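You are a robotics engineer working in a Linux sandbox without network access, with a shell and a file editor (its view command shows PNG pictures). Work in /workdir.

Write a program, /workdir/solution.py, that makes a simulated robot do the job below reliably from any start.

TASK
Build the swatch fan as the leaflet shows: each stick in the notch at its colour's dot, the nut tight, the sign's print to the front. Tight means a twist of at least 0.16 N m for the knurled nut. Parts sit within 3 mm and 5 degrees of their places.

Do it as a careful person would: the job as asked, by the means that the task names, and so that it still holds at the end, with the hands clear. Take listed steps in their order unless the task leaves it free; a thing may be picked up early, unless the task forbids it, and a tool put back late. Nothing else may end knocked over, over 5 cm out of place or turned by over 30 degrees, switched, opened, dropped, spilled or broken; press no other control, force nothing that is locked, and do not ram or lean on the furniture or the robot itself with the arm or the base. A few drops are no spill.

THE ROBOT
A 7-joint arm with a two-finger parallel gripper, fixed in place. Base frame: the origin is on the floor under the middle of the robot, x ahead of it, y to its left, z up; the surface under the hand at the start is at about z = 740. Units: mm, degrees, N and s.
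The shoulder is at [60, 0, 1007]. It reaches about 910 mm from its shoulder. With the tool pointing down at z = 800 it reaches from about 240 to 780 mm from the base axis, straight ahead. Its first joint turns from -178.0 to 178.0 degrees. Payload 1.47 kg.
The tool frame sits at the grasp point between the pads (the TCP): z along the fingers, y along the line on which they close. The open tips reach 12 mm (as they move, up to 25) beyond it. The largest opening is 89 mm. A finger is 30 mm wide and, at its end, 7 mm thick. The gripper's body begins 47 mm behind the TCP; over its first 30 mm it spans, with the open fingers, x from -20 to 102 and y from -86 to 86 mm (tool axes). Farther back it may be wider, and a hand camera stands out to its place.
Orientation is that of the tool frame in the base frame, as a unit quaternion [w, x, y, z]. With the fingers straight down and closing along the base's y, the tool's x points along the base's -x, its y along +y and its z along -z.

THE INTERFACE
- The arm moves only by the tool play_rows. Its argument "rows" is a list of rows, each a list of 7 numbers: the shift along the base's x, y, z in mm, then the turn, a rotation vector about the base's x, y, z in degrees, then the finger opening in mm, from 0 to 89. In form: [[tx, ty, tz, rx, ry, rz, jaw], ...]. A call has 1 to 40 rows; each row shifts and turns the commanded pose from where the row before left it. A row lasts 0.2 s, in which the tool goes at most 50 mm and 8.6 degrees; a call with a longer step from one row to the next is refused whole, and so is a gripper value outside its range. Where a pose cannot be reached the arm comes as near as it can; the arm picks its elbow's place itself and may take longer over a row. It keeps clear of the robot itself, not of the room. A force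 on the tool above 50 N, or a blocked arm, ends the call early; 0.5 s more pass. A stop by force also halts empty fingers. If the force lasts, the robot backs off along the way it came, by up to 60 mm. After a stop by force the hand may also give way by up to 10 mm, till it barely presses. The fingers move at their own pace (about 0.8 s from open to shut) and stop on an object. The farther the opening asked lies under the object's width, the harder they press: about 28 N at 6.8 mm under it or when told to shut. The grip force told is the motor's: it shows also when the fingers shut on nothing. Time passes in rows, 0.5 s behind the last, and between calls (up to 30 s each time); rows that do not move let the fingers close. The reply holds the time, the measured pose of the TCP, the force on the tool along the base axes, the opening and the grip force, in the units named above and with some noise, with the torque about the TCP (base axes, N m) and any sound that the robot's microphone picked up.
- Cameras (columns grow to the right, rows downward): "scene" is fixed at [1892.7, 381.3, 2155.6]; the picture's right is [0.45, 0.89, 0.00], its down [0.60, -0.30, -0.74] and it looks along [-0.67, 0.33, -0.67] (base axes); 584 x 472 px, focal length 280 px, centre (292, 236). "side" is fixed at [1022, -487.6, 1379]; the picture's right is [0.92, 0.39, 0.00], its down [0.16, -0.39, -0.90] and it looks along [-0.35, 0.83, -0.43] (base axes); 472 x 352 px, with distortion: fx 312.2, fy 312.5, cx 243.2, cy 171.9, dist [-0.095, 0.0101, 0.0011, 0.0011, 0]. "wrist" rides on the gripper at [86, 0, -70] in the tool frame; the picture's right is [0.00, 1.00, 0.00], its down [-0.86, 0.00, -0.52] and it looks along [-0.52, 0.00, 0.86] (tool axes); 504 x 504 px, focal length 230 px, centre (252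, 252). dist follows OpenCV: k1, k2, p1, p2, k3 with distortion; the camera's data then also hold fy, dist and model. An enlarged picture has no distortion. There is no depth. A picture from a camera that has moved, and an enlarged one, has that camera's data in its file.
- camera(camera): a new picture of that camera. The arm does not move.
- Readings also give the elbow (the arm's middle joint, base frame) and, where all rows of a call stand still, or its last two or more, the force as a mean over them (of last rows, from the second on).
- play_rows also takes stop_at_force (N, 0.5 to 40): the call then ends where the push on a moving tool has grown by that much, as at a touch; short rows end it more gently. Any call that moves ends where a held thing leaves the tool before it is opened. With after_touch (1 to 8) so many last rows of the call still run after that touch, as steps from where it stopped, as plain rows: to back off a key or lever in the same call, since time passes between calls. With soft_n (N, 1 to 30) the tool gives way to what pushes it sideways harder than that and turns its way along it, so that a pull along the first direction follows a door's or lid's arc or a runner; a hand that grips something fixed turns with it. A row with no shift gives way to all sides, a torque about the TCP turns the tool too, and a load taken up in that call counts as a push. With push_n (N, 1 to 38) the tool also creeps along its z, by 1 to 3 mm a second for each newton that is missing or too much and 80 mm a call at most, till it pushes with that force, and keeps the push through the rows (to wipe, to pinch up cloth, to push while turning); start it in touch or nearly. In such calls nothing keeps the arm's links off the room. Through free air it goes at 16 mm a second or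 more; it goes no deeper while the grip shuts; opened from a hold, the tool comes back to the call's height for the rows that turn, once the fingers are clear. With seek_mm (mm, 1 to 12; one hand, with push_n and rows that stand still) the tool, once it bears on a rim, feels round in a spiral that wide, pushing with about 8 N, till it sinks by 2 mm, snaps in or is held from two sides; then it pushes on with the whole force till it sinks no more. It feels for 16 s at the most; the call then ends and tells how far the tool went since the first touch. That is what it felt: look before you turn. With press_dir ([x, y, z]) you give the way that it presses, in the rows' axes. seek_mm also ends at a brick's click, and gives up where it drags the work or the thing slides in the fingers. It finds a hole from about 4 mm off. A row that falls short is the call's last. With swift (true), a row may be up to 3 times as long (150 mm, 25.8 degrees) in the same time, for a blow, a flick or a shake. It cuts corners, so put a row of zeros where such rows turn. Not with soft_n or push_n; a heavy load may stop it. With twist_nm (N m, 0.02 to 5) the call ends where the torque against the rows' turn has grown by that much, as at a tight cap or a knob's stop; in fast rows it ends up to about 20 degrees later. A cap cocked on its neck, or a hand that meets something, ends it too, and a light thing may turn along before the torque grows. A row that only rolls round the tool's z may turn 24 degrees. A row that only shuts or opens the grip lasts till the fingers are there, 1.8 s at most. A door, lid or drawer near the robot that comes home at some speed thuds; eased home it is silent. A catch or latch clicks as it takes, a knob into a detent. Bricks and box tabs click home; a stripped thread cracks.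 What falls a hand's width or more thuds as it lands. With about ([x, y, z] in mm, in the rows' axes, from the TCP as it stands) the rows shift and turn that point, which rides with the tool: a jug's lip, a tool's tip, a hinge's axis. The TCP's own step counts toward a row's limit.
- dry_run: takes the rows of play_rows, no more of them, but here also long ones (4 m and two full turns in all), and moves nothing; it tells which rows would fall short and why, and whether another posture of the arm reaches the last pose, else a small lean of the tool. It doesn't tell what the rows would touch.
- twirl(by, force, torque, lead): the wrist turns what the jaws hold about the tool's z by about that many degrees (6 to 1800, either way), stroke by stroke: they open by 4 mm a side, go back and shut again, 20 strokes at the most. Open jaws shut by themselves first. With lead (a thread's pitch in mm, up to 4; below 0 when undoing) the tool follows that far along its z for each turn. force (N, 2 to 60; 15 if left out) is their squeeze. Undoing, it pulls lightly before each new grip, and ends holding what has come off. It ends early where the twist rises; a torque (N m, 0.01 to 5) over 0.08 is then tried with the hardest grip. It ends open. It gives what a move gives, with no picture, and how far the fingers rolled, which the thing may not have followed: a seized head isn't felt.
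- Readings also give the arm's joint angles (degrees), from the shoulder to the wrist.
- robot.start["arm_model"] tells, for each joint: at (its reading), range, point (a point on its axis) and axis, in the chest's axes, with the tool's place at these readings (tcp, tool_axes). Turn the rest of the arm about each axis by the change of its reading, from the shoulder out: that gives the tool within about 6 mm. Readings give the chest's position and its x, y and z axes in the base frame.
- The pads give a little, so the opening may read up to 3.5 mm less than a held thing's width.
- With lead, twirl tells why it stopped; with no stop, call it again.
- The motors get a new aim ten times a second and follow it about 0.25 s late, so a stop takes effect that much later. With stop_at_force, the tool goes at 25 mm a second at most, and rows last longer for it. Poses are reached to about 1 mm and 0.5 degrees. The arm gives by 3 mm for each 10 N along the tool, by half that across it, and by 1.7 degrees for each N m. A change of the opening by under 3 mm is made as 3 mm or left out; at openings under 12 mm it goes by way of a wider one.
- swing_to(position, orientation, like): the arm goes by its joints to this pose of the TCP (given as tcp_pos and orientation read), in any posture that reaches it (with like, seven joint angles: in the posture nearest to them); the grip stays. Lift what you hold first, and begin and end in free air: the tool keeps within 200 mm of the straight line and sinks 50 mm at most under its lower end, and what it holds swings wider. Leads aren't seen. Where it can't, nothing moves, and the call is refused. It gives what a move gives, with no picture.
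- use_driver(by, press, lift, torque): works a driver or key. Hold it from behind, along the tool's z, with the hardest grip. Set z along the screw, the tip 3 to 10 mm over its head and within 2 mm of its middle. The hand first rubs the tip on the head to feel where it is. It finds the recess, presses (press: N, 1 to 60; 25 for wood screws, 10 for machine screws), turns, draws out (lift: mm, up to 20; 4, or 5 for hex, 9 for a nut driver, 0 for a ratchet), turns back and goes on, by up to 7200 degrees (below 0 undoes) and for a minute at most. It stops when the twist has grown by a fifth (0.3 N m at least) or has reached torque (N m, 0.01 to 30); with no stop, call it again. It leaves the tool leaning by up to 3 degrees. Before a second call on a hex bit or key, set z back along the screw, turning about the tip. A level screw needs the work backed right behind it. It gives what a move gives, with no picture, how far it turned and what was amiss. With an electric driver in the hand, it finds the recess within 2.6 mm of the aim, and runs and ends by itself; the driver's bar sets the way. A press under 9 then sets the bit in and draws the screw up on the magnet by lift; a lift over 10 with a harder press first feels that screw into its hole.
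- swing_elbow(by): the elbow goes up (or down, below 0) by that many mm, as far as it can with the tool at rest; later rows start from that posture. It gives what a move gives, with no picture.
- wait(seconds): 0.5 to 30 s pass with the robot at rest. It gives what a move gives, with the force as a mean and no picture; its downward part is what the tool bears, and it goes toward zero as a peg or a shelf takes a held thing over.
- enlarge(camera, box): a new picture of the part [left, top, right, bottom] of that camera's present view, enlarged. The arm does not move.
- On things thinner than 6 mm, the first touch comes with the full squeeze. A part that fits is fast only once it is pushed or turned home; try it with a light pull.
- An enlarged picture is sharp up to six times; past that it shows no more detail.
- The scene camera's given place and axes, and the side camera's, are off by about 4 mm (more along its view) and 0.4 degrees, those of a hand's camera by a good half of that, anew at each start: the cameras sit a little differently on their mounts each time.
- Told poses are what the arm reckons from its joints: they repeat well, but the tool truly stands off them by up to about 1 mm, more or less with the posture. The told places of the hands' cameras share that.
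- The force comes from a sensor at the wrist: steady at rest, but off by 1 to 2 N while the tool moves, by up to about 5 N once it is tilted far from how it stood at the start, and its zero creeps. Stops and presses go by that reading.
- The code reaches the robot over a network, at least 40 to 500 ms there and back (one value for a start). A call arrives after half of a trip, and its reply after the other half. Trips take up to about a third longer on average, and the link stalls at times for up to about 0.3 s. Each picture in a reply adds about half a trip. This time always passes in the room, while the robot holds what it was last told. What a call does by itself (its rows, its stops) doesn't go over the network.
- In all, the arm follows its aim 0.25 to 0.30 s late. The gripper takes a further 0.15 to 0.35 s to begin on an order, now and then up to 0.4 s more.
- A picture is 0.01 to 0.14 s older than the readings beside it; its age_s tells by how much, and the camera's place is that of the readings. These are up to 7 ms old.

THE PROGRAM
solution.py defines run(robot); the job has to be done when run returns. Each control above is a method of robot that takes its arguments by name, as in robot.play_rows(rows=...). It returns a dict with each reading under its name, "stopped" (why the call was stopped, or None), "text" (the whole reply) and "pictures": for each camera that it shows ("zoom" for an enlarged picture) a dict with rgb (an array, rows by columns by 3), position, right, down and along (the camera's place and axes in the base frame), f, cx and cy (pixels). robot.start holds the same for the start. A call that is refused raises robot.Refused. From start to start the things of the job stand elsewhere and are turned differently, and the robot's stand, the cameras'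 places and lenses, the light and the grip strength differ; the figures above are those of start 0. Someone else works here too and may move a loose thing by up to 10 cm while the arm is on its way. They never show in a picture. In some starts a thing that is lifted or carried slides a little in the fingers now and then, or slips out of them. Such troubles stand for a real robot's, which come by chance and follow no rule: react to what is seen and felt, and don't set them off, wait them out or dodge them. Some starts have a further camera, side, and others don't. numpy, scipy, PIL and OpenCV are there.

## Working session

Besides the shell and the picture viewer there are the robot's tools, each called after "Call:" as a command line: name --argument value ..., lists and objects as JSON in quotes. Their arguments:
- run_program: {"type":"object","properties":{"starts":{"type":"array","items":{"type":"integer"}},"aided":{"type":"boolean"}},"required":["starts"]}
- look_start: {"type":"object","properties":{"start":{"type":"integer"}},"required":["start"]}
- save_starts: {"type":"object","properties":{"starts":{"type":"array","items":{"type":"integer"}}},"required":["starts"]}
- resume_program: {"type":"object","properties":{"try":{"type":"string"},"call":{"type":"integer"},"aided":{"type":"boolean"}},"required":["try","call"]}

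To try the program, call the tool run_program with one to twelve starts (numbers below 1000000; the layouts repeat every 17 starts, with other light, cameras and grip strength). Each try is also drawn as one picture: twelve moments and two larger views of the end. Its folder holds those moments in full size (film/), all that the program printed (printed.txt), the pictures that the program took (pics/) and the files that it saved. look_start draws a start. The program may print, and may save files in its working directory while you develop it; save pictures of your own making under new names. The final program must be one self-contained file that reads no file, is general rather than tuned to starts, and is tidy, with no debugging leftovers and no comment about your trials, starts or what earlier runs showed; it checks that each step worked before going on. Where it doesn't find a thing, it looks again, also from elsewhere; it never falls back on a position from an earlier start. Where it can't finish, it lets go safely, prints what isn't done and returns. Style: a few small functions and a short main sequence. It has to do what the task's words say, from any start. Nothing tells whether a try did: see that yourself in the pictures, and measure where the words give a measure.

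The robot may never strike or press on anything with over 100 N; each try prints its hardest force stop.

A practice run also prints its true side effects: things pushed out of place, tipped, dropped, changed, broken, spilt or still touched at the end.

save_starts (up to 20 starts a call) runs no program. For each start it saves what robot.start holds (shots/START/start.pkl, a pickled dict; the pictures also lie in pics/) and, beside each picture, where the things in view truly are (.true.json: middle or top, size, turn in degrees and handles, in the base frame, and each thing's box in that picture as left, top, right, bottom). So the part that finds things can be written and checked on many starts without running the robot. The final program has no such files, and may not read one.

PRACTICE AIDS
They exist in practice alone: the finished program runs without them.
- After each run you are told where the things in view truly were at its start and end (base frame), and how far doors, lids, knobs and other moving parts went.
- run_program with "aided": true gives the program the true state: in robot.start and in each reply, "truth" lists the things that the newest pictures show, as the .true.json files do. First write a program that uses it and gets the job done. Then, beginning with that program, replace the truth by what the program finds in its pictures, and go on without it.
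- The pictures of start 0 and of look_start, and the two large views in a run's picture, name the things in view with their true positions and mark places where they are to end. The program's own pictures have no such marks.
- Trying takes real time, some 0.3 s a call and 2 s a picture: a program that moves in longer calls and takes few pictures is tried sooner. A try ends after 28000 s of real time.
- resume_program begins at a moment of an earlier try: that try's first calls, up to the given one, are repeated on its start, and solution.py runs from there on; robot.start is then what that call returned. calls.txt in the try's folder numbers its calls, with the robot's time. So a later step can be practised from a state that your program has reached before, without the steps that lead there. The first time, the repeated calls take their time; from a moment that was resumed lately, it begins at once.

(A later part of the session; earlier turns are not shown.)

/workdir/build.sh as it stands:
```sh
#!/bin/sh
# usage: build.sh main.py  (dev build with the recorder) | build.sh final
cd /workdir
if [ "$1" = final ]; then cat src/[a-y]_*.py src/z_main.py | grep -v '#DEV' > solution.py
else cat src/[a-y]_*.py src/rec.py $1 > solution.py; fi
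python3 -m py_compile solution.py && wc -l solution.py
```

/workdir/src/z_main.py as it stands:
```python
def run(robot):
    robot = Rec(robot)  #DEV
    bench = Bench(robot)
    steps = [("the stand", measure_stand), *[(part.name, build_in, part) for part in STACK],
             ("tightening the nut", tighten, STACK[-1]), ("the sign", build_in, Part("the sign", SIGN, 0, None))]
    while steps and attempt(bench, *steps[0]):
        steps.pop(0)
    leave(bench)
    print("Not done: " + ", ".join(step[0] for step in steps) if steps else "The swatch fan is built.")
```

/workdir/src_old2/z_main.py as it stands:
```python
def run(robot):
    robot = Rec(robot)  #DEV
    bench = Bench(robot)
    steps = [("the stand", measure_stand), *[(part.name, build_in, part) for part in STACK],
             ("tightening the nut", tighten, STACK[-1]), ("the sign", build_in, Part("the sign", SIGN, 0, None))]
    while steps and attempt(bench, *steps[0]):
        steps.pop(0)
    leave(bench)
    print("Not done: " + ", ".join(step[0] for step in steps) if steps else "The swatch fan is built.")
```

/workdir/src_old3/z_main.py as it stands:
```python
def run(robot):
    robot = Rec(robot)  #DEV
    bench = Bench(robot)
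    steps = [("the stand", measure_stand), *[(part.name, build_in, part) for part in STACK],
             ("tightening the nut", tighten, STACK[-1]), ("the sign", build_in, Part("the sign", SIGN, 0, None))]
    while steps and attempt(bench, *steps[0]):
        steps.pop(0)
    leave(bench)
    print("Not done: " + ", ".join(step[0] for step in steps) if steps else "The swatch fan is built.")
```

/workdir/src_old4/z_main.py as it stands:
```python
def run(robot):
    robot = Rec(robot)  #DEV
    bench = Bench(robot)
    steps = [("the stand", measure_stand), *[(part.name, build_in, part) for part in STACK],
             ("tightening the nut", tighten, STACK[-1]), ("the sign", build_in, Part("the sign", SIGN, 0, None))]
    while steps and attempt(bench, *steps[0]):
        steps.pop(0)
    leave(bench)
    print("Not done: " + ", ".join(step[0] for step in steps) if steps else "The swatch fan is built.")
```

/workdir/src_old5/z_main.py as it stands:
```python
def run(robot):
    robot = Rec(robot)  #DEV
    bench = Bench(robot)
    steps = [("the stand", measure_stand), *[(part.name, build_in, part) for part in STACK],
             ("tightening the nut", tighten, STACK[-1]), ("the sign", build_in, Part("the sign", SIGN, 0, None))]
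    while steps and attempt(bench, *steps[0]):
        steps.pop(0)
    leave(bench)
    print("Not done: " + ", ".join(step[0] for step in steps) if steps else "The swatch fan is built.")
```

View /workdir/v/a.png

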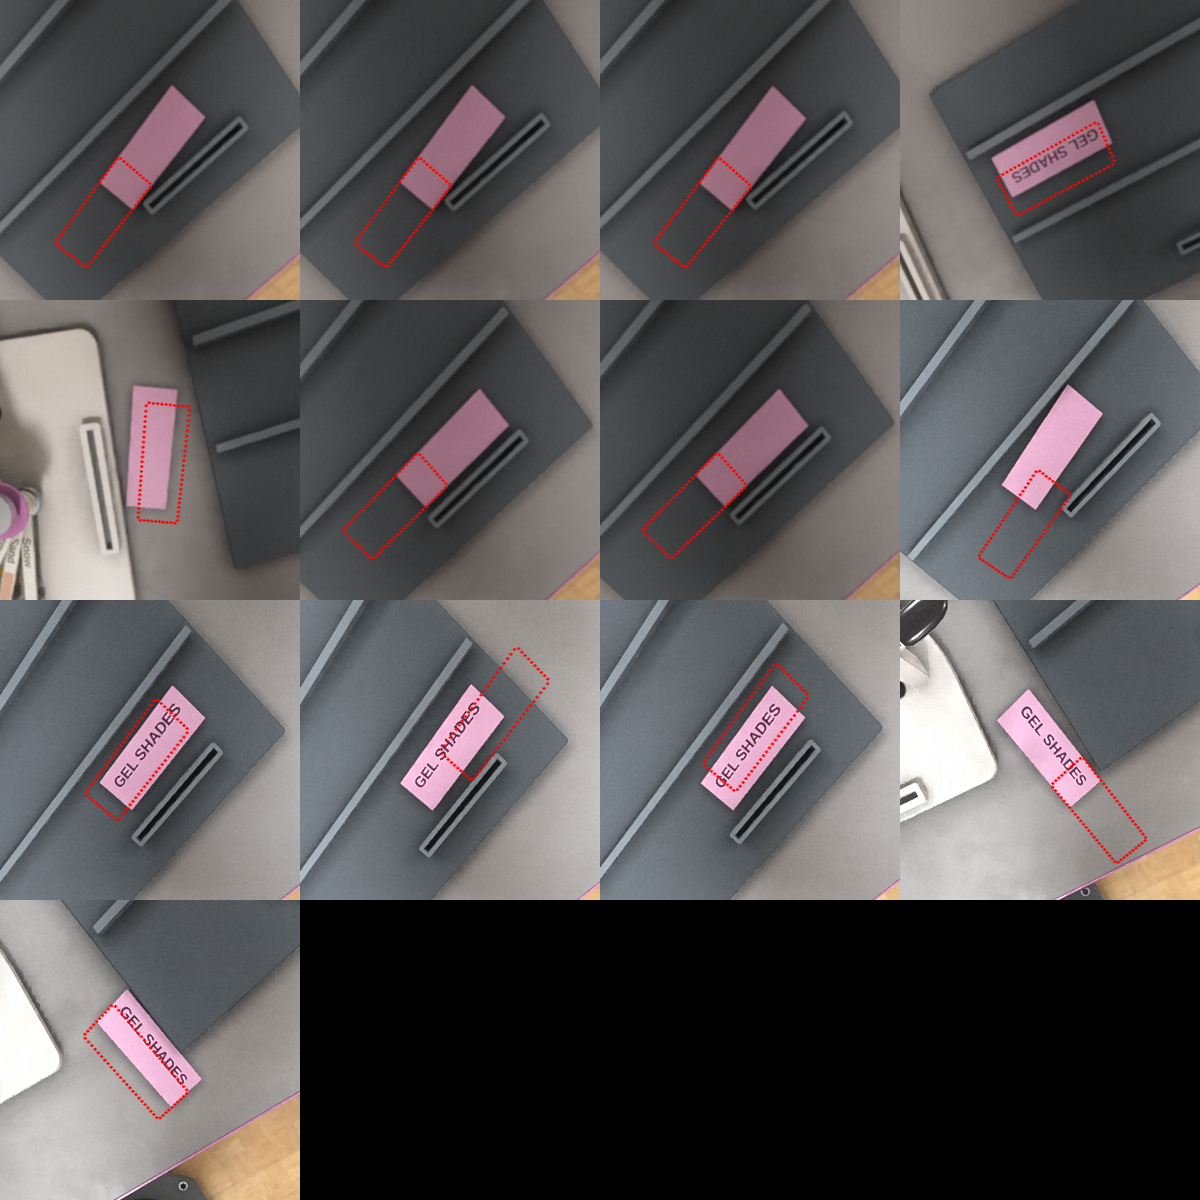

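```bash
cd /workdir && ./build.sh src/z_main.py && cp -r src src_old6 && df -h /workdir | tail -1
```

```text
1424 solution.py
/dev/vda        252G  5.2G   76G   7% /
```

Call:
run_program --starts '[79,86,90,94,95,98,99,101]'

```text
start 79: the program ran to its end; ended at 894 s after 413 calls; force stops 0; side effects: none; picture: runs/029_start79/film.png
truly, at the start (base frame, mm): swatch fan stand middle [386.0, 329.0, 787.0], turned -139.0 degrees; spacer collar middle [138.0, 437.0, 746.0], turned 96.0 degrees; white swatch stick middle [573.0, 217.0, 760.0], turned -32.0 degrees; beige swatch stick middle [200.0, 605.0, 760.0], turned -49.0 degrees; yellow swatch stick middle [687.0, 144.0, 760.0], turned -32.0 degrees; orange swatch stick middle [260.0, 537.0, 760.0], turned -49.0 degrees; red swatch stick middle [649.0, 168.0, 760.0], turned -32.0 degrees; pink swatch stick middle [141.0, 672.0, 760.0], turned -49.0 degrees; purple swatch stick middle [290.0, 503.0, 760.0], turned -49.0 degrees; blue swatch stick middle [725.0, 120.0, 760.0], turned -32.0 degrees; teal swatch stick middle [171.0, 638.0, 760.0], turned -49.0 degrees; green swatch stick middle [535.0, 241.0, 760.0], turned -32.0 degrees; brown swatch stick middle [230.0, 571.0, 760.0], turned -49.0 degrees; black swatch stick middle [611.0, 193.0, 760.0], turned -32.0 degrees; cover disc middle [133.0, 515.0, 759.0], turned -49.0 degrees; steel washer middle [186.0, 455.0, 761.0], turned -49.0 degrees
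truly, at the end (base frame, mm): swatch fan stand middle [385.0, 330.0, 787.0], turned -138.0 degrees; spacer collar middle [375.0, 340.0, 760.0], turned -151.0 degrees; white swatch stick middle [429.0, 373.0, 769.0], turned -58.0 degrees; beige swatch stick middle [437.0, 359.0, 773.0], turned -73.0 degrees; yellow swatch stick middle [440.0, 343.0, 777.0], turned -87.0 degrees; orange swatch stick middle [438.0, 328.0, 781.0], turned -102.0 degrees; red swatch stick middle [433.0, 312.0, 786.0], turned -116.0 degrees; pink swatch stick middle [424.0, 298.0, 790.0], turned -131.0 degrees; purple swatch stick middle [412.0, 288.0, 794.0], turned -145.0 degrees; blue swatch stick middle [398.0, 280.0, 798.0], turned -160.0 degrees; teal swatch stick middle [382.0, 276.0, 802.0], turned -174.0 degrees; green swatch stick middle [366.0, 277.0, 806.0], turned 171.0 degrees; brown swatch stick middle [351.0, 282.0, 810.0], turned 156.0 degrees; black swatch stick middle [337.0, 289.0, 814.0], turned 142.0 degrees; cover disc middle [376.0, 341.0, 816.0], turned -142.0 degrees; shade sign middle [336.0, 384.0, 771.0], turned -138.0 degrees
The swatch fan is built.

start 86: the program ran to its end; ended at 1148 s after 478 calls; force stops 0; side effects: none; picture: runs/029_start86/film.png
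truly, at the start (base frame, mm): swatch fan stand middle [482.0, 333.0, 787.0], turned -49.0 degrees; spacer collar middle [422.0, 580.0, 746.0], turned -108.0 degrees; white swatch stick middle [652.0, 144.0, 760.0], turned -25.0 degrees; beige swatch stick middle [273.0, 549.0, 760.0], turned -48.0 degrees; yellow swatch stick middle [774.0, 87.0, 760.0], turned -25.0 degrees; orange swatch stick middle [333.0, 482.0, 760.0], turned -48.0 degrees; red swatch stick middle [733.0, 106.0, 760.0], turned -25.0 degrees; pink swatch stick middle [212.0, 615.0, 760.0], turned -48.0 degrees; purple swatch stick middle [363.0, 448.0, 760.0], turned -48.0 degrees; blue swatch stick middle [815.0, 68.0, 760.0], turned -25.0 degrees; teal swatch stick middle [243.0, 582.0, 760.0], turned -48.0 degrees; green swatch stick middle [611.0, 164.0, 760.0], turned -25.0 degrees; brown swatch stick middle [303.0, 515.0, 760.0], turned -48.0 degrees; black swatch stick middle [693.0, 125.0, 760.0], turned -25.0 degrees; cover disc middle [207.0, 458.0, 759.0], turned -48.0 degrees; steel washer middle [260.0, 399.0, 761.0], turned -48.0 degrees
truly, at the end (base frame, mm): swatch fan stand middle [482.0, 333.0, 787.0], turned -49.0 degrees; spacer collar middle [472.0, 323.0, 760.0], turned -33.0 degrees; white swatch stick middle [438.0, 378.0, 769.0], turned 31.0 degrees; beige swatch stick middle [453.0, 385.0, 773.0], turned 16.0 degrees; yellow swatch stick middle [468.0, 387.0, 777.0], turned 2.0 degrees; orange swatch stick middle [484.0, 386.0, 781.0], turned -13.0 degrees; red swatch stick middle [499.0, 380.0, 785.0], turned -27.0 degrees; pink swatch stick middle [513.0, 371.0, 790.0], turned -42.0 degrees; purple swatch stick middle [524.0, 359.0, 794.0], turned -56.0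 degrees; blue swatch stick middle [531.0, 344.0, 798.0], turned -71.0 degrees; teal swatch stick middle [534.0, 329.0, 802.0], turned -85.0 degrees; green swatch stick middle [533.0, 313.0, 806.0], turned -100.0 degrees; brown swatch stick middle [529.0, 297.0, 810.0], turned -114.0 degrees; black swatch stick middle [520.0, 284.0, 814.0], turned -129.0 degrees; cover disc middle [470.0, 324.0, 816.0], turned -152.0 degrees; shade sign middle [425.0, 284.0, 771.0], turned -49.0 degrees
Trouble with the sign: it slipped from the fingers
The swatch fan is built.

start 90: the program ran to its end; ended at 1148 s after 533 calls; force stops 0; side effects: none; picture: runs/029_start90/film.png
truly, at the start (base frame, mm): swatch fan stand middle [528.0, 294.0, 787.0], turned 26.0 degrees; white swatch stick middle [730.0, 159.0, 760.0], turned -42.0 degrees; beige swatch stick middle [371.0, 567.0, 760.0], turned -44.0 degrees; yellow swatch stick middle [830.0, 68.0, 760.0], turned -42.0 degrees; orange swatch stick middle [436.0, 505.0, 760.0], turned -44.0 degrees; red swatch stick middle [797.0, 98.0, 760.0], turned -42.0 degrees; pink swatch stick middle [306.0, 630.0, 760.0], turned -44.0 degrees; purple swatch stick middle [468.0, 474.0, 760.0], turned -44.0 degrees; blue swatch stick middle [864.0, 38.0, 760.0], turned -42.0 degrees; teal swatch stick middle [339.0, 599.0, 760.0], turned -44.0 degrees; green swatch stick middle [696.0, 189.0, 760.0], turned -42.0 degrees; brown swatch stick middle [404.0, 536.0, 760.0], turned -44.0 degrees; black swatch stick middle [763.0, 129.0, 760.0], turned -42.0 degrees; cover disc middle [311.0, 473.0, 759.0], turned -44.0 degrees; shade sign middle [736.0, 5.0, 765.0], turned -42.0 degrees; knurled nut middle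 [653.0, 58.0, 755.0], turned -154.0 degrees
truly, at the end (base frame, mm): swatch fan stand middle [527.0, 294.0, 787.0], turned 26.0 degrees; spacer collar middle [533.0, 281.0, 760.0], turned -175.0 degrees; white swatch stick middle [473.0, 263.0, 769.0], turned 106.0 degrees; beige swatch stick middle [470.0, 280.0, 773.0], turned 91.0 degrees; yellow swatch stick middle [472.0, 295.0, 777.0], turned 77.0 degrees; orange swatch stick middle [477.0, 310.0, 781.0], turned 62.0 degrees; red swatch stick middle [487.0, 323.0, 785.0], turned 48.0 degrees; pink swatch stick middle [498.0, 334.0, 790.0], turned 33.0 degrees; purple swatch stick middle [513.0, 341.0, 794.0], turned 19.0 degrees; blue swatch stick middle [528.0, 345.0, 798.0], turned 4.0 degrees; teal swatch stick middle [545.0, 343.0, 802.0], turned -11.0 degrees; green swatch stick middle [560.0, 338.0, 806.0], turned -25.0 degrees; brown swatch stick middle [574.0, 331.0, 810.0], turned -39.0 degrees; black swatch stick middle [585.0, 318.0, 814.0], turned -54.0 degrees; cover disc middle [533.0, 281.0, 816.0], turned 56.0 degrees; shade sign middle [560.0, 227.0, 771.0], turned 26.0 degrees
Trouble with the yellow stick: something is in the fingers' way
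Trouble with the blue stick: something is in the fingers' way
The swatch fan is built.

start 94: the program ran to its end; ended at 978 s after 485 calls; force stops 0; side effects: none; picture: runs/029_start94/film.png
truly, at the start (base frame, mm): swatch fan stand middle [448.0, -110.0, 787.0], turned -94.0 degrees; spacer collar middle [402.0, 294.0, 754.0], turned -73.0 degrees; white swatch stick middle [503.0, -342.0, 760.0], turned -93.0 degrees; beige swatch stick middle [531.0, 217.0, 760.0], turned -93.0 degrees; yellow swatch stick middle [495.0, -477.0, 760.0], turned -93.0 degrees; orange swatch stick middle [527.0, 127.0, 760.0], turned -93.0 degrees; red swatch stick middle [498.0, -432.0, 760.0], turned -93.0 degrees; pink swatch stick middle [535.0, 307.0, 760.0], turned -93.0 degrees; purple swatch stick middle [525.0, 82.0, 760.0], turned -93.0 degrees; blue swatch stick middle [492.0, -522.0, 760.0], turned -93.0 degrees; teal swatch stick middle [533.0, 262.0, 760.0], turned -93.0 degrees; green swatch stick middle [506.0, -297.0, 760.0], turned -93.0 degrees; brown swatch stick middle [529.0, 172.0, 760.0], turned -93.0 degrees; black swatch stick middle [501.0, -387.0, 760.0], turned -93.0 degrees; cover disc middle [420.0, 199.0, 759.0], turned -93.0 degrees; steel washer middle [417.0, 120.0, 761.0], turned -93.0 degrees
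truly, at the end (base frame, mm): swatch fan stand middle [447.0, -110.0, 787.0], turned -94.0 degrees; spacer collar middle [434.0, -108.0, 760.0], turned 131.0 degrees; white swatch stick middle [449.0, -47.0, 769.0], turned -15.0 degrees; beige swatch stick middle [464.0, -53.0, 773.0], turned -29.0 degrees; yellow swatch stick middle [477.0, -63.0, 777.0], turned -44.0 degrees; orange swatch stick middle [487.0, -75.0, 781.0], turned -58.0 degrees; red swatch stick middle [493.0, -90.0, 785.0], turned -73.0 degrees; pink swatch stick middle [496.0, -106.0, 790.0], turned -87.0 degrees; purple swatch stick middle [495.0, -121.0, 794.0], turned -102.0 degrees; blue swatch stick middle [490.0, -137.0, 798.0], turned -116.0 degrees; teal swatch stick middle [481.0, -150.0, 802.0], turned -131.0 degrees; green swatch stick middle [470.0, -160.0, 806.0], turned -145.0 degrees; brown swatch stick middle [456.0, -168.0, 810.0], turned -160.0 degrees; black swatch stick middle [439.0, -171.0, 814.0], turned -175.0 degrees; cover disc middle [434.0, -109.0, 816.0], turned 147.0 degrees; shade sign middle [374.0, -103.0, 771.0], turned -94.0 degrees
The swatch fan is built.

start 95: the program ran to its end; ended at 1158 s after 460 calls; force stops 0; side effects: none; picture: runs/029_start95/film.png
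truly, at the start (base frame, mm): swatch fan stand middle [354.0, 324.0, 787.0], turned 70.0 degrees; spacer collar middle [-10.0, 579.0, 746.0], turned 110.0 degrees; white swatch stick middle [565.0, 212.0, 760.0], turned -40.0 degrees; beige swatch stick middle [202.0, 630.0, 760.0], turned -45.0 degrees; yellow swatch stick middle [669.0, 126.0, 760.0], turned -40.0 degrees; orange swatch stick middle [266.0, 567.0, 760.0], turned -45.0 degrees; red swatch stick middle [634.0, 154.0, 760.0], turned -40.0 degrees; pink swatch stick middle [138.0, 694.0, 760.0], turned -45.0 degrees; purple swatch stick middle [298.0, 535.0, 760.0], turned -45.0 degrees; blue swatch stick middle [703.0, 97.0, 760.0], turned -40.0 degrees; teal swatch stick middle [170.0, 662.0, 760.0], turned -45.0 degrees; green swatch stick middle [531.0, 241.0, 760.0], turned -40.0 degrees; brown swatch stick middle [234.0, 599.0, 760.0], turned -45.0 degrees; black swatch stick middle [600.0, 183.0, 760.0], turned -40.0 degrees; cover disc middle [141.0, 537.0, 759.0], turned -45.0 degrees; shade sign middle [578.0, 59.0, 765.0], turned -40.0 degrees
truly, at the end (base frame, mm): swatch fan stand middle [354.0, 324.0, 787.0], turned 70.0 degrees; spacer collar middle [367.0, 319.0, 760.0], turned -103.0 degrees; white swatch stick middle [335.0, 264.0, 769.0], turned 150.0 degrees; beige swatch stick middle [322.0, 273.0, 773.0], turned 135.0 degrees; yellow swatch stick middle [313.0, 287.0, 777.0], turned 121.0 degrees; orange swatch stick middle [306.0, 301.0, 781.0], turned 106.0 degrees; red swatch stick middle [303.0, 318.0, 786.0], turned 92.0 degrees; pink swatch stick middle [305.0, 334.0, 790.0], turned 77.0 degrees; purple swatch stick middle [311.0, 349.0, 794.0], turned 62.0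 degrees; blue swatch stick middle [319.0, 362.0, 798.0], turned 48.0 degrees; teal swatch stick middle [331.0, 372.0, 802.0], turned 33.0 degrees; green swatch stick middle [345.0, 379.0, 806.0], turned 19.0 degrees; brown swatch stick middle [362.0, 383.0, 810.0], turned 4.0 degrees; black swatch stick middle [378.0, 382.0, 814.0], turned -10.0 degrees; cover disc middle [367.0, 319.0, 816.0], turned 87.0 degrees; shade sign middle [423.0, 299.0, 771.0], turned 70.0 degrees
The swatch fan is built.

start 98: the program ran to its end; ended at 947 s after 444 calls; force stops 0; side effects: none; picture: runs/029_start98/film.png
truly, at the start (base frame, mm): swatch fan stand middle [507.0, -88.0, 787.0], turned -170.0 degrees; spacer collar middle [359.0, 236.0, 754.0], turned -143.0 degrees; white swatch stick middle [492.0, -357.0, 760.0], turned -86.0 degrees; beige swatch stick middle [485.0, 194.0, 760.0], turned -90.0 degrees; yellow swatch stick middle [500.0, -492.0, 760.0], turned -86.0 degrees; orange swatch stick middle [485.0, 104.0, 760.0], turned -90.0 degrees; red swatch stick middle [497.0, -447.0, 760.0], turned -86.0 degrees; pink swatch stick middle [484.0, 284.0, 760.0], turned -90.0 degrees; purple swatch stick middle [485.0, 59.0, 760.0], turned -90.0 degrees; blue swatch stick middle [503.0, -537.0, 760.0], turned -86.0 degrees; teal swatch stick middle [484.0, 239.0, 760.0], turned -90.0 degrees; green swatch stick middle [489.0, -312.0, 760.0], turned -86.0 degrees; brown swatch stick middle [485.0, 149.0, 760.0], turned -90.0 degrees; black swatch stick middle [495.0, -402.0, 760.0], turned -86.0 degrees; cover disc middle [375.0, 171.0, 759.0], turned -90.0 degrees; steel washer middle [376.0, 91.0, 761.0], turned -90.0 degrees
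truly, at the end (base frame, mm): swatch fan stand middle [507.0, -87.0, 787.0], turned -170.0 degrees; spacer collar middle [504.0, -74.0, 760.0], turned -25.0 degrees; white swatch stick middle [568.0, -74.0, 769.0], turned -90.0 degrees; beige swatch stick middle [566.0, -89.0, 773.0], turned -105.0 degrees; yellow swatch stick middle [560.0, -104.0, 777.0], turned -120.0 degrees; orange swatch stick middle [550.0, -117.0, 781.0], turned -134.0 degrees; red swatch stick middle [537.0, -127.0, 785.0], turned -148.0 degrees; pink swatch stick middle [523.0, -133.0, 790.0], turned -163.0 degrees; purple swatch stick middle [507.0, -136.0, 794.0], turned -178.0 degrees; blue swatch stick middle [491.0, -135.0, 798.0], turned 168.0 degrees; teal swatch stick middle [475.0, -130.0, 802.0], turned 153.0 degrees; green swatch stick middle [463.0, -122.0, 806.0], turned 139.0 degrees; brown swatch stick middle [452.0, -109.0, 810.0], turned 124.0 degrees; black swatch stick middle [444.0, -95.0, 814.0], turned 110.0 degrees; cover disc middle [504.0, -73.0, 816.0], turned 27.0 degrees; shade sign middle [494.0, -14.0, 771.0], turned -170.0 degrees
The swatch fan is built.

start 99: the program ran to its end; ended at 984 s after 436 calls; force stops 0; side effects: none; picture: runs/029_start99/film.png
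truly, at the start (base frame, mm): swatch fan stand middle [409.0, 385.0, 787.0], turned -50.0 degrees; white swatch stick middle [599.0, 253.0, 760.0], turned -42.0 degrees; beige swatch stick middle [238.0, 635.0, 760.0], turned -46.0 degrees; yellow swatch stick middle [700.0, 163.0, 760.0], turned -42.0 degrees; orange swatch stick middle [301.0, 570.0, 760.0], turned -46.0 degrees; red swatch stick middle [666.0, 193.0, 760.0], turned -42.0 degrees; pink swatch stick middle [175.0, 699.0, 760.0], turned -46.0 degrees; purple swatch stick middle [332.0, 538.0, 760.0], turned -46.0 degrees; blue swatch stick middle [733.0, 132.0, 760.0], turned -42.0 degrees; teal swatch stick middle [207.0, 667.0, 760.0], turned -46.0 degrees; green swatch stick middle [566.0, 283.0, 760.0], turned -42.0 degrees; brown swatch stick middle [269.0, 602.0, 760.0], turned -46.0 degrees; black swatch stick middle [633.0, 223.0, 760.0], turned -42.0 degrees; cover disc middle [175.0, 542.0, 759.0], turned -46.0 degrees; shade sign middle [606.0, 100.0, 765.0], turned -42.0 degrees; knurled nut middle [520.0, 177.0, 755.0], turned -42.0 degrees
truly, at the end (base frame, mm): swatch fan stand middle [408.0, 385.0, 787.0], turned -50.0 degrees; spacer collar middle [398.0, 376.0, 760.0], turned -82.0 degrees; white swatch stick middle [366.0, 431.0, 769.0], turned 30.0 degrees; beige swatch stick middle [381.0, 437.0, 773.0], turned 15.0 degrees; yellow swatch stick middle [397.0, 439.0, 777.0], turned 1.0 degrees; orange swatch stick middle [413.0, 437.0, 781.0], turned -13.0 degrees; red swatch stick middle [427.0, 431.0, 785.0], turned -28.0 degrees; pink swatch stick middle [441.0, 423.0, 790.0], turned -43.0 degrees; purple swatch stick middle [450.0, 410.0, 794.0], turned -57.0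 degrees; blue swatch stick middle [457.0, 396.0, 798.0], turned -72.0 degrees; teal swatch stick middle [461.0, 380.0, 802.0], turned -87.0 degrees; green swatch stick middle [459.0, 364.0, 806.0], turned -101.0 degrees; brown swatch stick middle [454.0, 349.0, 810.0], turned -116.0 degrees; black swatch stick middle [446.0, 335.0, 814.0], turned -130.0 degrees; cover disc middle [397.0, 376.0, 816.0], turned 29.0 degrees; shade sign middle [352.0, 337.0, 771.0], turned -50.0 degrees
The swatch fan is built.

start 101: the program ran to its end; ended at 1327 s after 563 calls; force stops 0; side effects: none; picture: runs/029_start101/film.png
truly, at the start (base frame, mm): swatch fan stand middle [536.0, 302.0, 787.0], turned 144.0 degrees; spacer collar middle [143.0, 516.0, 754.0], turned -62.0 degrees; white swatch stick middle [722.0, 145.0, 760.0], turned -43.0 degrees; beige swatch stick middle [297.0, 551.0, 760.0], turned -39.0 degrees; yellow swatch stick middle [821.0, 53.0, 760.0], turned -43.0 degrees; orange swatch stick middle [368.0, 495.0, 760.0], turned -39.0 degrees; red swatch stick middle [788.0, 83.0, 760.0], turned -43.0 degrees; pink swatch stick middle [227.0, 607.0, 760.0], turned -39.0 degrees; purple swatch stick middle [403.0, 467.0, 760.0], turned -39.0 degrees; blue swatch stick middle [853.0, 22.0, 760.0], turned -43.0 degrees; teal swatch stick middle [262.0, 579.0, 760.0], turned -39.0 degrees; green swatch stick middle [689.0, 175.0, 760.0], turned -43.0 degrees; brown swatch stick middle [332.0, 523.0, 760.0], turned -39.0 degrees; black swatch stick middle [755.0, 114.0, 760.0], turned -43.0 degrees; cover disc middle [246.0, 451.0, 759.0], turned -39.0 degrees; steel washer middle [309.0, 401.0, 761.0], turned -39.0 degrees
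truly, at the end (base frame, mm): swatch fan stand middle [474.0, 259.0, 787.0], turned 143.0 degrees; spacer collar middle [482.0, 270.0, 760.0], turned 121.0 degrees; white swatch stick middle [526.0, 223.0, 769.0], turned -137.0 degrees; beige swatch stick middle [512.0, 215.0, 773.0], turned -151.0 degrees; yellow swatch stick middle [497.0, 209.0, 777.0], turned -166.0 degrees; orange swatch stick middle [481.0, 207.0, 781.0], turned 180.0 degrees; red swatch stick middle [466.0, 210.0, 785.0], turned 165.0 degrees; pink swatch stick middle [451.0, 216.0, 790.0], turned 151.0 degrees; purple swatch stick middle [438.0, 225.0, 794.0], turned 136.0 degrees; blue swatch stick middle [428.0, 238.0, 798.0], turned 121.0 degrees; teal swatch stick middle [421.0, 253.0, 802.0], turned 106.0 degrees; green swatch stick middle [419.0, 268.0, 806.0], turned 92.0 degrees; brown swatch stick middle [420.0, 284.0, 810.0], turned 78.0 degrees; black swatch stick middle [426.0, 299.0, 814.0], turned 63.0 degrees; cover disc middle [482.0, 270.0, 816.0], turned -30.0 degrees; shade sign middle [518.0, 318.0, 771.0], turned 143.0 degrees
Trouble with the stand: it is no longer where it was seen
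The swatch fan is built.
```

```bash
cd /workdir; ls; wc -l src/*.py; cat build.sh; cat nl.sh; ls runs 2>/dev/null | tail -20
```

```text
__pycache__
build.sh
colours.pkl
devhead.py
dv.py
fix4.npy
hands.py
ld.py
lg.sh
m1.py
m2.py
m3.py
mains
mkres.py
mksign.py
mont.py
mosaic.py
nl.sh
o1.txt
o2.txt
pics
pm.py
rows39.pkl
rows39_0.pkl
rows39_1.pkl
runs
runsinfo.py
shots
sl.py
solution.py
src
src_old1
src_old2
src_old3
src_old4
src_old5
src_old6
start0
stats.py
sub.py
summ.py
t1.py
t10.py
t11.py
t12.py
t13.py
t14.py
t15.py
t16.py
t17.py
t18.py
t19.py
t2.py
t20.py
t21.py
t22.py
t23.py
t24.py
t25.py
t26.py
t27.py
t28.py
t29.py
t3.py
t30.py
t31.py
t32.py
t33.py
t34.py
t35.py
t36.py
t37.py
t38.py
t39.py
t4.py
t40.py
t41.py
t42.py
t43.py
t44.py
t45.py
t46.py
t47.py
t48.py
t49.py
t5.py
t50.py
t51.py
t52.py
t6.py
t7.py
t8.py
t9.py
v
vis.py
   76 src/a_head.py
  128 src/b_arm.py
   86 src/c_shapes.py
  203 src/d_view.py
  118 src/e_kinds.py
  116 src/f_bench.py
   97 src/g_stand.py
  339 src/h_take.py
  153 src/i_mount.py
   44 src/j_run.py
   55 src/rec.py
    9 src/z_main.py
 1424 total
#!/bin/sh
# usage: build.sh main.py  (dev build with the recorder) | build.sh final
cd /workdir
if [ "$1" = final ]; then cat src/[a-y]_*.py src/z_main.py | grep -v '#DEV' > solution.py
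else cat src/[a-y]_*.py src/rec.py $1 > solution.py; fi
python3 -m py_compile solution.py && wc -l solution.py
#!/bin/sh
grep -v "^#" runs/$1/log.txt | sed -n "${2:-1},${3:-60}p" | sed -E 's/array//g; s/ +/ /g' | cut -c1-${4:-150}
023_start72
023_start74
023_start75
023_start76
023_start77
023_start79
023_start83
024_start75
025_start75
026_start75
027_start75
028_start68
029_start101
029_start79
029_start86
029_start90
029_start94
029_start95
029_start98
029_start99
```

```bash
cd /workdir; cat src/a_head.py src/b_arm.py src/c_shapes.py
```

```text
"""Builds the swatch fan as its leaflet shows: collar, twelve sticks, cover disc, washer, nut, sign.

Things are found by laying models of their edges over the hand camera's pictures. Lengths are in mm,
angles in degrees, and poses are 4 x 4 matrices in the robot's base frame.
"""
from collections import defaultdict, namedtuple
from functools import lru_cache
from itertools import product

import cv2
import numpy as np
from scipy.ndimage import maximum_filter
from scipy.optimize import least_squares
from scipy.spatial.distance import cdist
from scipy.spatial.transform import Rotation

TABLE = 740.0                       # height of the table, till the camera has measured it
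TIP = 25.2                          # the nearly shut fingertips reach this far beyond the TCP
PLATE = 14.0                        # the stand's plate above the table; the next heights count from the plate
POST, SEAT, SLOT_RIM = 80.0, 12.0, 10.0
SLOT_Y = -59.9
COLOURS = "white beige yellow orange red pink purple blue teal green brown black".split()
TWIST = 0.25                        # N m on the nut; 0.16 counts as tight


class Trouble(Exception):
    """A step did not work; the message says how."""


# ------------------------------------------------------------------ poses

def frame(position=(0, 0, 0), turn=(0, 0, 0)):
    """The pose at a position, turned by a rotation vector."""
    pose = np.eye(4)
    pose[:3, :3] = cv2.Rodrigues(np.radians(np.array(turn, float)))[0]
    pose[:3, 3] = position
    return pose


def level(position, yaw=0.0):
    return frame(position, (0, 0, yaw))


def shifted(pose, x=0.0, y=0.0, z=0.0):
    return frame((x, y, z)) @ pose


def carry(pose, points):
    return np.asarray(points, float) @ pose[:3, :3].T + pose[:3, 3]


def turn_between(start, end):
    return Rotation.from_matrix(end[:3, :3] @ start[:3, :3].T).as_rotvec(degrees=True)


def bearing(vector):
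    return np.degrees(np.arctan2(vector[1], vector[0]))


def apart(one, other):
    """The level distance between two points."""
    return np.linalg.norm(one[:2] - other[:2])


def slant(pose):
    """How far the pose's z axis is from the vertical, up or down."""
    return np.degrees(np.arccos(min(1.0, abs(pose[2, 2]))))


def askew(pose):
    return slant(pose) > 7


def hand_at(position, yaw, lean=0.0):
    """The tool pointing down, its camera looking along yaw; a lean raises the camera's side."""
    return level(position, yaw) @ frame(turn=(0, 180 + lean, 0))


# ------------------------------------------------------------------ arm

class Arm:
    """Moves the tool: by rows close to things, by the joints from place to place."""

    def __init__(self, robot):
        self.robot, self.reading, self.jaw = robot, robot.start, 89.0
        model = robot.start["arm_model"]
        chest = frame(robot.start["chest position"])
        chest[:3, :3] = np.array(robot.start["chest axes"]).T
        self.zero, self.limits = np.array(model["at"]), np.array(model["range"])
        self.pivots, self.axes = carry(chest, model["point"]), np.array(model["axis"]) @ chest[:3, :3].T
        self.home = chest @ frame(model["tcp"])
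        self.home[:3, :3] = Rotation.from_matrix(chest[:3, :3] @ np.array(model["tool_axes"]).T).as_matrix()
        self.shoulder = self.pivots[0]

    @property
    def pose(self):
        pose = frame(self.reading["tcp_pos"])
        pose[:3, :3] = Rotation.from_quat(np.roll(self.reading["orientation"], -1)).as_matrix()
        return pose

    @property
    def joints(self):
        return np.array(self.reading["joint angles"])

    def outward(self, pose):
        return bearing(pose[:3, 3] - self.shoulder)

    def forward(self, joints):
        pose = self.home
        for pivot, axis, angle in zip(self.pivots[::-1], self.axes[::-1], (joints - self.zero)[::-1]):
            step = frame(turn=axis * angle)
            step[:3, 3] = pivot - step[:3, :3] @ pivot
            pose = step @ pose
        return pose

    def solve(self, goal, seed, pull, margin=8, yaw_weight=1.0):
        """Joints for a pose, each drawn toward the seed by its pull, and what is left of the error."""
        def error(joints):
            pose = self.forward(joints)
            turn = turn_between(goal, pose) if yaw_weight else 57 * (pose[:3, 2] - goal[:3, 2])
            return np.r_[pose[:3, 3] - goal[:3, 3], 4 * turn, np.multiply(pull, joints - seed)]
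        low, high = self.limits[:, 0] + margin, self.limits[:, 1] - margin
        low[3] = max(low[3], 38)
        fit = least_squares(error, np.clip(seed, low + 1, high - 1), bounds=(low, high), xtol=1e-5, max_nfev=60)
        return fit.x, np.linalg.norm(fit.fun[:6])

    def posture(self, goal):
        """Joints for a pose with the elbow as high as the last joint's range allows, or None."""
        outward = self.outward(goal)
        roll = (outward - bearing(goal[:3, 1]) + 90) % 360 - 180
        options = []
        for swivel in (0,) if abs(roll) < 150 else (0, 40, -40, 80, -80):
            last = np.clip(roll, -155, 155) if swivel == 0 else 155 * np.sign(swivel)
            seed = np.array([outward + swivel, 20, -swivel, 110, 0, 50, last])
            joints, miss = self.solve(goal, seed, (0, 0, 0.002, 0, 0.01, 0, 0), margin=(5, 5, 8, 5, 8, 5, 16))
            if miss < 0.5:
                options.append((abs(joints[4]) + 0.1 * abs(joints - self.joints).sum(), joints))
        return min(options, key=lambda option: option[0])[1] if options else None

    def reaches(self, *goals):
        return all(self.posture(goal) is not None for goal in goals)

    def waypoints(self, start, end, depth=4):
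        """Postures between which the joints can run evenly with the tool near the straight line."""
        first, last = self.forward(start), self.forward(end)
        for share in (0.5, 0.25, 0.75):
            pose, wanted = self.forward(start + share * (end - start)), first + share * (last - first)
            off = pose[:3, 3] - wanted[:3, 3]
            if depth and (np.linalg.norm(off) > 40 or off[2] < -5 or np.linalg.norm(pose[:3, 2] - wanted[:3, 2]) > 0.1):
                middle = self.solve((first + last) / 2, (start + end) / 2, 0.02, margin=2, yaw_weight=0)[0]
                return self.waypoints(start, middle, depth - 1) + self.waypoints(middle, end, depth - 1)
        return [end]

    def swing(self, goal, exactly=True):
        """Goes to a pose through free air; high above the table the arm may pick its own way."""
        end = self.posture(goal)
        if end is None:
            raise Trouble("it is out of reach")
        high = min(goal[2, 3], self.pose[2, 3]) > TABLE + 240
        for joints in [end] if high else self.waypoints(self.joints, end):
            pose = goal if joints is end else self.forward(joints)
            try:
                self.reading = self.robot.swing_to(
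                    position=pose[:3, 3].tolist(), like=joints.tolist(),
                    orientation=np.roll(Rotation.from_matrix(pose[:3, :3]).as_quat(), 1).tolist())
            except self.robot.Refused:
                self.move(pose)
            if self.reading["stopped"]:
                raise Trouble(self.reading["stopped"])
        if exactly and (np.linalg.norm(self.pose[:3, 3] - goal[:3, 3]) > 5 or np.linalg.norm(turn_between(self.pose, goal)) > 3):
            raise Trouble("the arm did not get there")

    def move(self, goal, pace=30.0, touch=None, **options):
        """Goes straight to a pose at pace mm a row; False if a touch of that many newtons ends the way."""
        shift, turn = goal[:3, 3] - self.pose[:3, 3], turn_between(self.pose, goal)
        count = int(np.clip(np.ceil(max(np.linalg.norm(shift) / pace, np.linalg.norm(turn) / 8)), 1, 40))
        rows = [[*(shift / count).tolist(), *(turn / count).tolist(), self.jaw]] * count
        self.reading = self.robot.play_rows(rows=rows, **options, **({"stop_at_force": touch} if touch else {}))
        return not self.reading["stopped"]

    def ease_to(self, goal, tries=2):
        """Goes gently down to a pose, again where a touch ends the way, and tells by how much it stays above."""
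        for _ in range(tries):
            if self.move(goal, pace=1.6, touch=3) or self.pose[2, 3] < goal[2, 3] + 1.2:
                break
        return self.pose[2, 3] - goal[2, 3]

    def feel(self, pose, span):
        """Goes down to a light touch within span mm of a pose, and tells how far above the pose that is."""
        self.move(shifted(pose, z=span), pace=5, touch=3)
        for _ in range(3):
            if not self.move(shifted(pose, z=-span), pace=0.6, touch=2.5) and self.reading["force"][2] > 0.3:
                break
        return self.pose[2, 3] - pose[2, 3] + 0.4

    def rise(self, z):
        if z > self.pose[2, 3] + 1:
            self.move(shifted(self.pose, z=z - self.pose[2, 3]))

    def grip(self, jaw):
        """Opens or shuts the fingers, and tells how far apart they end."""
        self.jaw = float(jaw)
        self.reading = self.robot.play_rows(rows=[[0, 0, 0, 0, 0, 0, self.jaw]] * 2)
        return self.reading["grip_width"]
# ------------------------------------------------------------------ shapes
# A shape is a table of points on a thing's edges, in the thing's own frame. A row holds the point, the
# edge's direction, the normals of the two faces that meet there, and the point's weight. A point with
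# twice the same normal lies on a round flank, and counts only where the sight grazes that.

def arc(radius, centre=(0, 0), start=0, end=360, count=40):
    """Points of an outline, anticlockwise, with its direction; two radii give an ellipse."""
    angles = np.radians(start + (end - start) * (np.arange(count) + 0.5) / count)
    return np.c_[np.c_[np.cos(angles), np.sin(angles)] * radius + centre, np.c_[-np.sin(angles), np.cos(angles)] * radius]


def line(start, end, count):
    way = np.subtract(end, start)
    return np.c_[start + np.outer((np.arange(count) + 0.5) / count, way), np.tile(way, (count, 1))]


def sides(length, width, y=0.0):
    x, half = length / 2 - 0.4, width / 2
    return np.vstack([line((-x, y - half), (x, y - half), 24), line((x, y + half), (-x, y + half), 24)])


def ends(length, width, y=0.0):
    x, half, count = length / 2, width / 2 - 0.4, 5 + int(width / 6)
    return np.vstack([line((x, y - half), (x, y + half), count), line((-x, y + half), (-x, y - half), count)])


def rim(outline, z=0.0, weight=1.0, lower=False, hole=False):
    """The upper or lower edge of an upright wall along an outline."""
    way = outline[:, 2:] / np.linalg.norm(outline[:, 2:], axis=1, keepdims=True)
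    zero, outward = np.zeros(len(way)), way[:, ::-1] * ((-1, 1) if hole else (1, -1))
    return np.c_[outline[:, :2], zero + z, way, zero, outward, zero, zero, zero, zero + (-1 if lower else 1), zero + weight / len(way)]


def wall(outline, height, weight=1.0, hole=False):
    return np.vstack([rim(outline, 0, weight, hole=hole), rim(outline, -height, weight / 2, True, hole)])


def ring_shape(radius, bore, height):
    flanks = np.vstack([rim(arc(radius, count=56), -height * share, height / 8) for share in (0.2, 0.4, 0.6, 0.8)])
    flanks[:, 3:6], flanks[:, 9:12] = (0, 0, 1), flanks[:, 6:9]
    return np.vstack([wall(arc(radius, count=56), height), wall(arc(bore, count=32), height, hole=True), flanks])


def stick_shape(length):
    """A stick from its eye up to that length; x runs from the hole toward the tip."""
    shank = np.vstack([line((9, -5), (min(length, 98), -5), 24), line((min(length, 98), 5), (9, 5), 24)])
    parts = [wall(arc(9, start=38, end=322, count=48), 4), wall(arc(3.5, count=32), 4, hole=True), wall(shank, 4, length / 70)]
    tip = np.vstack([line((109, -8.6), (122, -8.6), 8), arc((13, 8.3), (124.5, 0), -90, 90, 24), line((122, 8.6), (109, 8.6), 8)])
    return np.vstack(parts + [rim(tip, -1)] * (length > 100))


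def sign_shape(length, height):
    """The sign as it stands in a slot."""
    heights = np.linspace(-2, 12 - height, 8)
    corners = [[length / 2 * x, 2 * y, z, 0, 0, 1, x, 0, 0, 0, y, 0, height / 1360] for x in (-1, 1) for y in (-1, 1) for z in heights]
    return np.vstack([wall(sides(length, 4), height, 0.83), wall(ends(length, 4), height, 0.57), corners])


def notch_angle(number):
    return 170 - number * 160 / 11


def dot_place(number):
    return carry(level((0, 0, 0), notch_angle(number)), (69, 0, 0))


def stand_shape():
    """The plate with its dots and the sign's slot; the post is the origin, and y runs to the fan's middle."""
    dots = [rim(arc(radius, dot_place(number)[:2], count=14), weight=0.15) for number in range(12) for radius in (6.45, 7.2)]
    border = [line((-111.2, -5), (-111.2, -60), 12), line((-100, -73.3), (100, -73.3), 36), line((111.2, -60), (111.2, -5), 12)]
    slot = [sides(91.5, 5.3, SLOT_Y), ends(91.5, 5.3, SLOT_Y)]
    return np.vstack(dots + [rim(np.vstack(border), weight=0.6), rim(np.vstack(slot), SLOT_RIM, hole=True)])


def visible(shape, pose, eye):
    """The rows of a shape that face a camera at eye, without a bore's far end where its wall hides that."""
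    sight = carry(np.linalg.inv(pose), eye) - shape[:, :3]
    sight /= np.linalg.norm(sight, axis=1, keepdims=True)
    by_wall, by_face = (sight * shape[:, 6:9]).sum(1), (sight * shape[:, 9:12]).sum(1)
    radius = np.linalg.norm(shape[:, :2], axis=1)
    bore = np.isclose((shape[:, :2] * shape[:, 6:8]).sum(1), -radius) & (by_face < 0)
    way_out = shape[:, :2] + sight[:, :2] * np.ptp(shape[:, 2]) / np.maximum(abs(sight[:, 2:]), 1e-6)
    facing = np.where(by_wall == by_face, abs(by_wall) < 0.05, np.maximum(by_wall, by_face) > 0.08)
    return shape[facing & ~(bore & (np.linalg.norm(way_out, axis=1) > radius - 0.2))]
```

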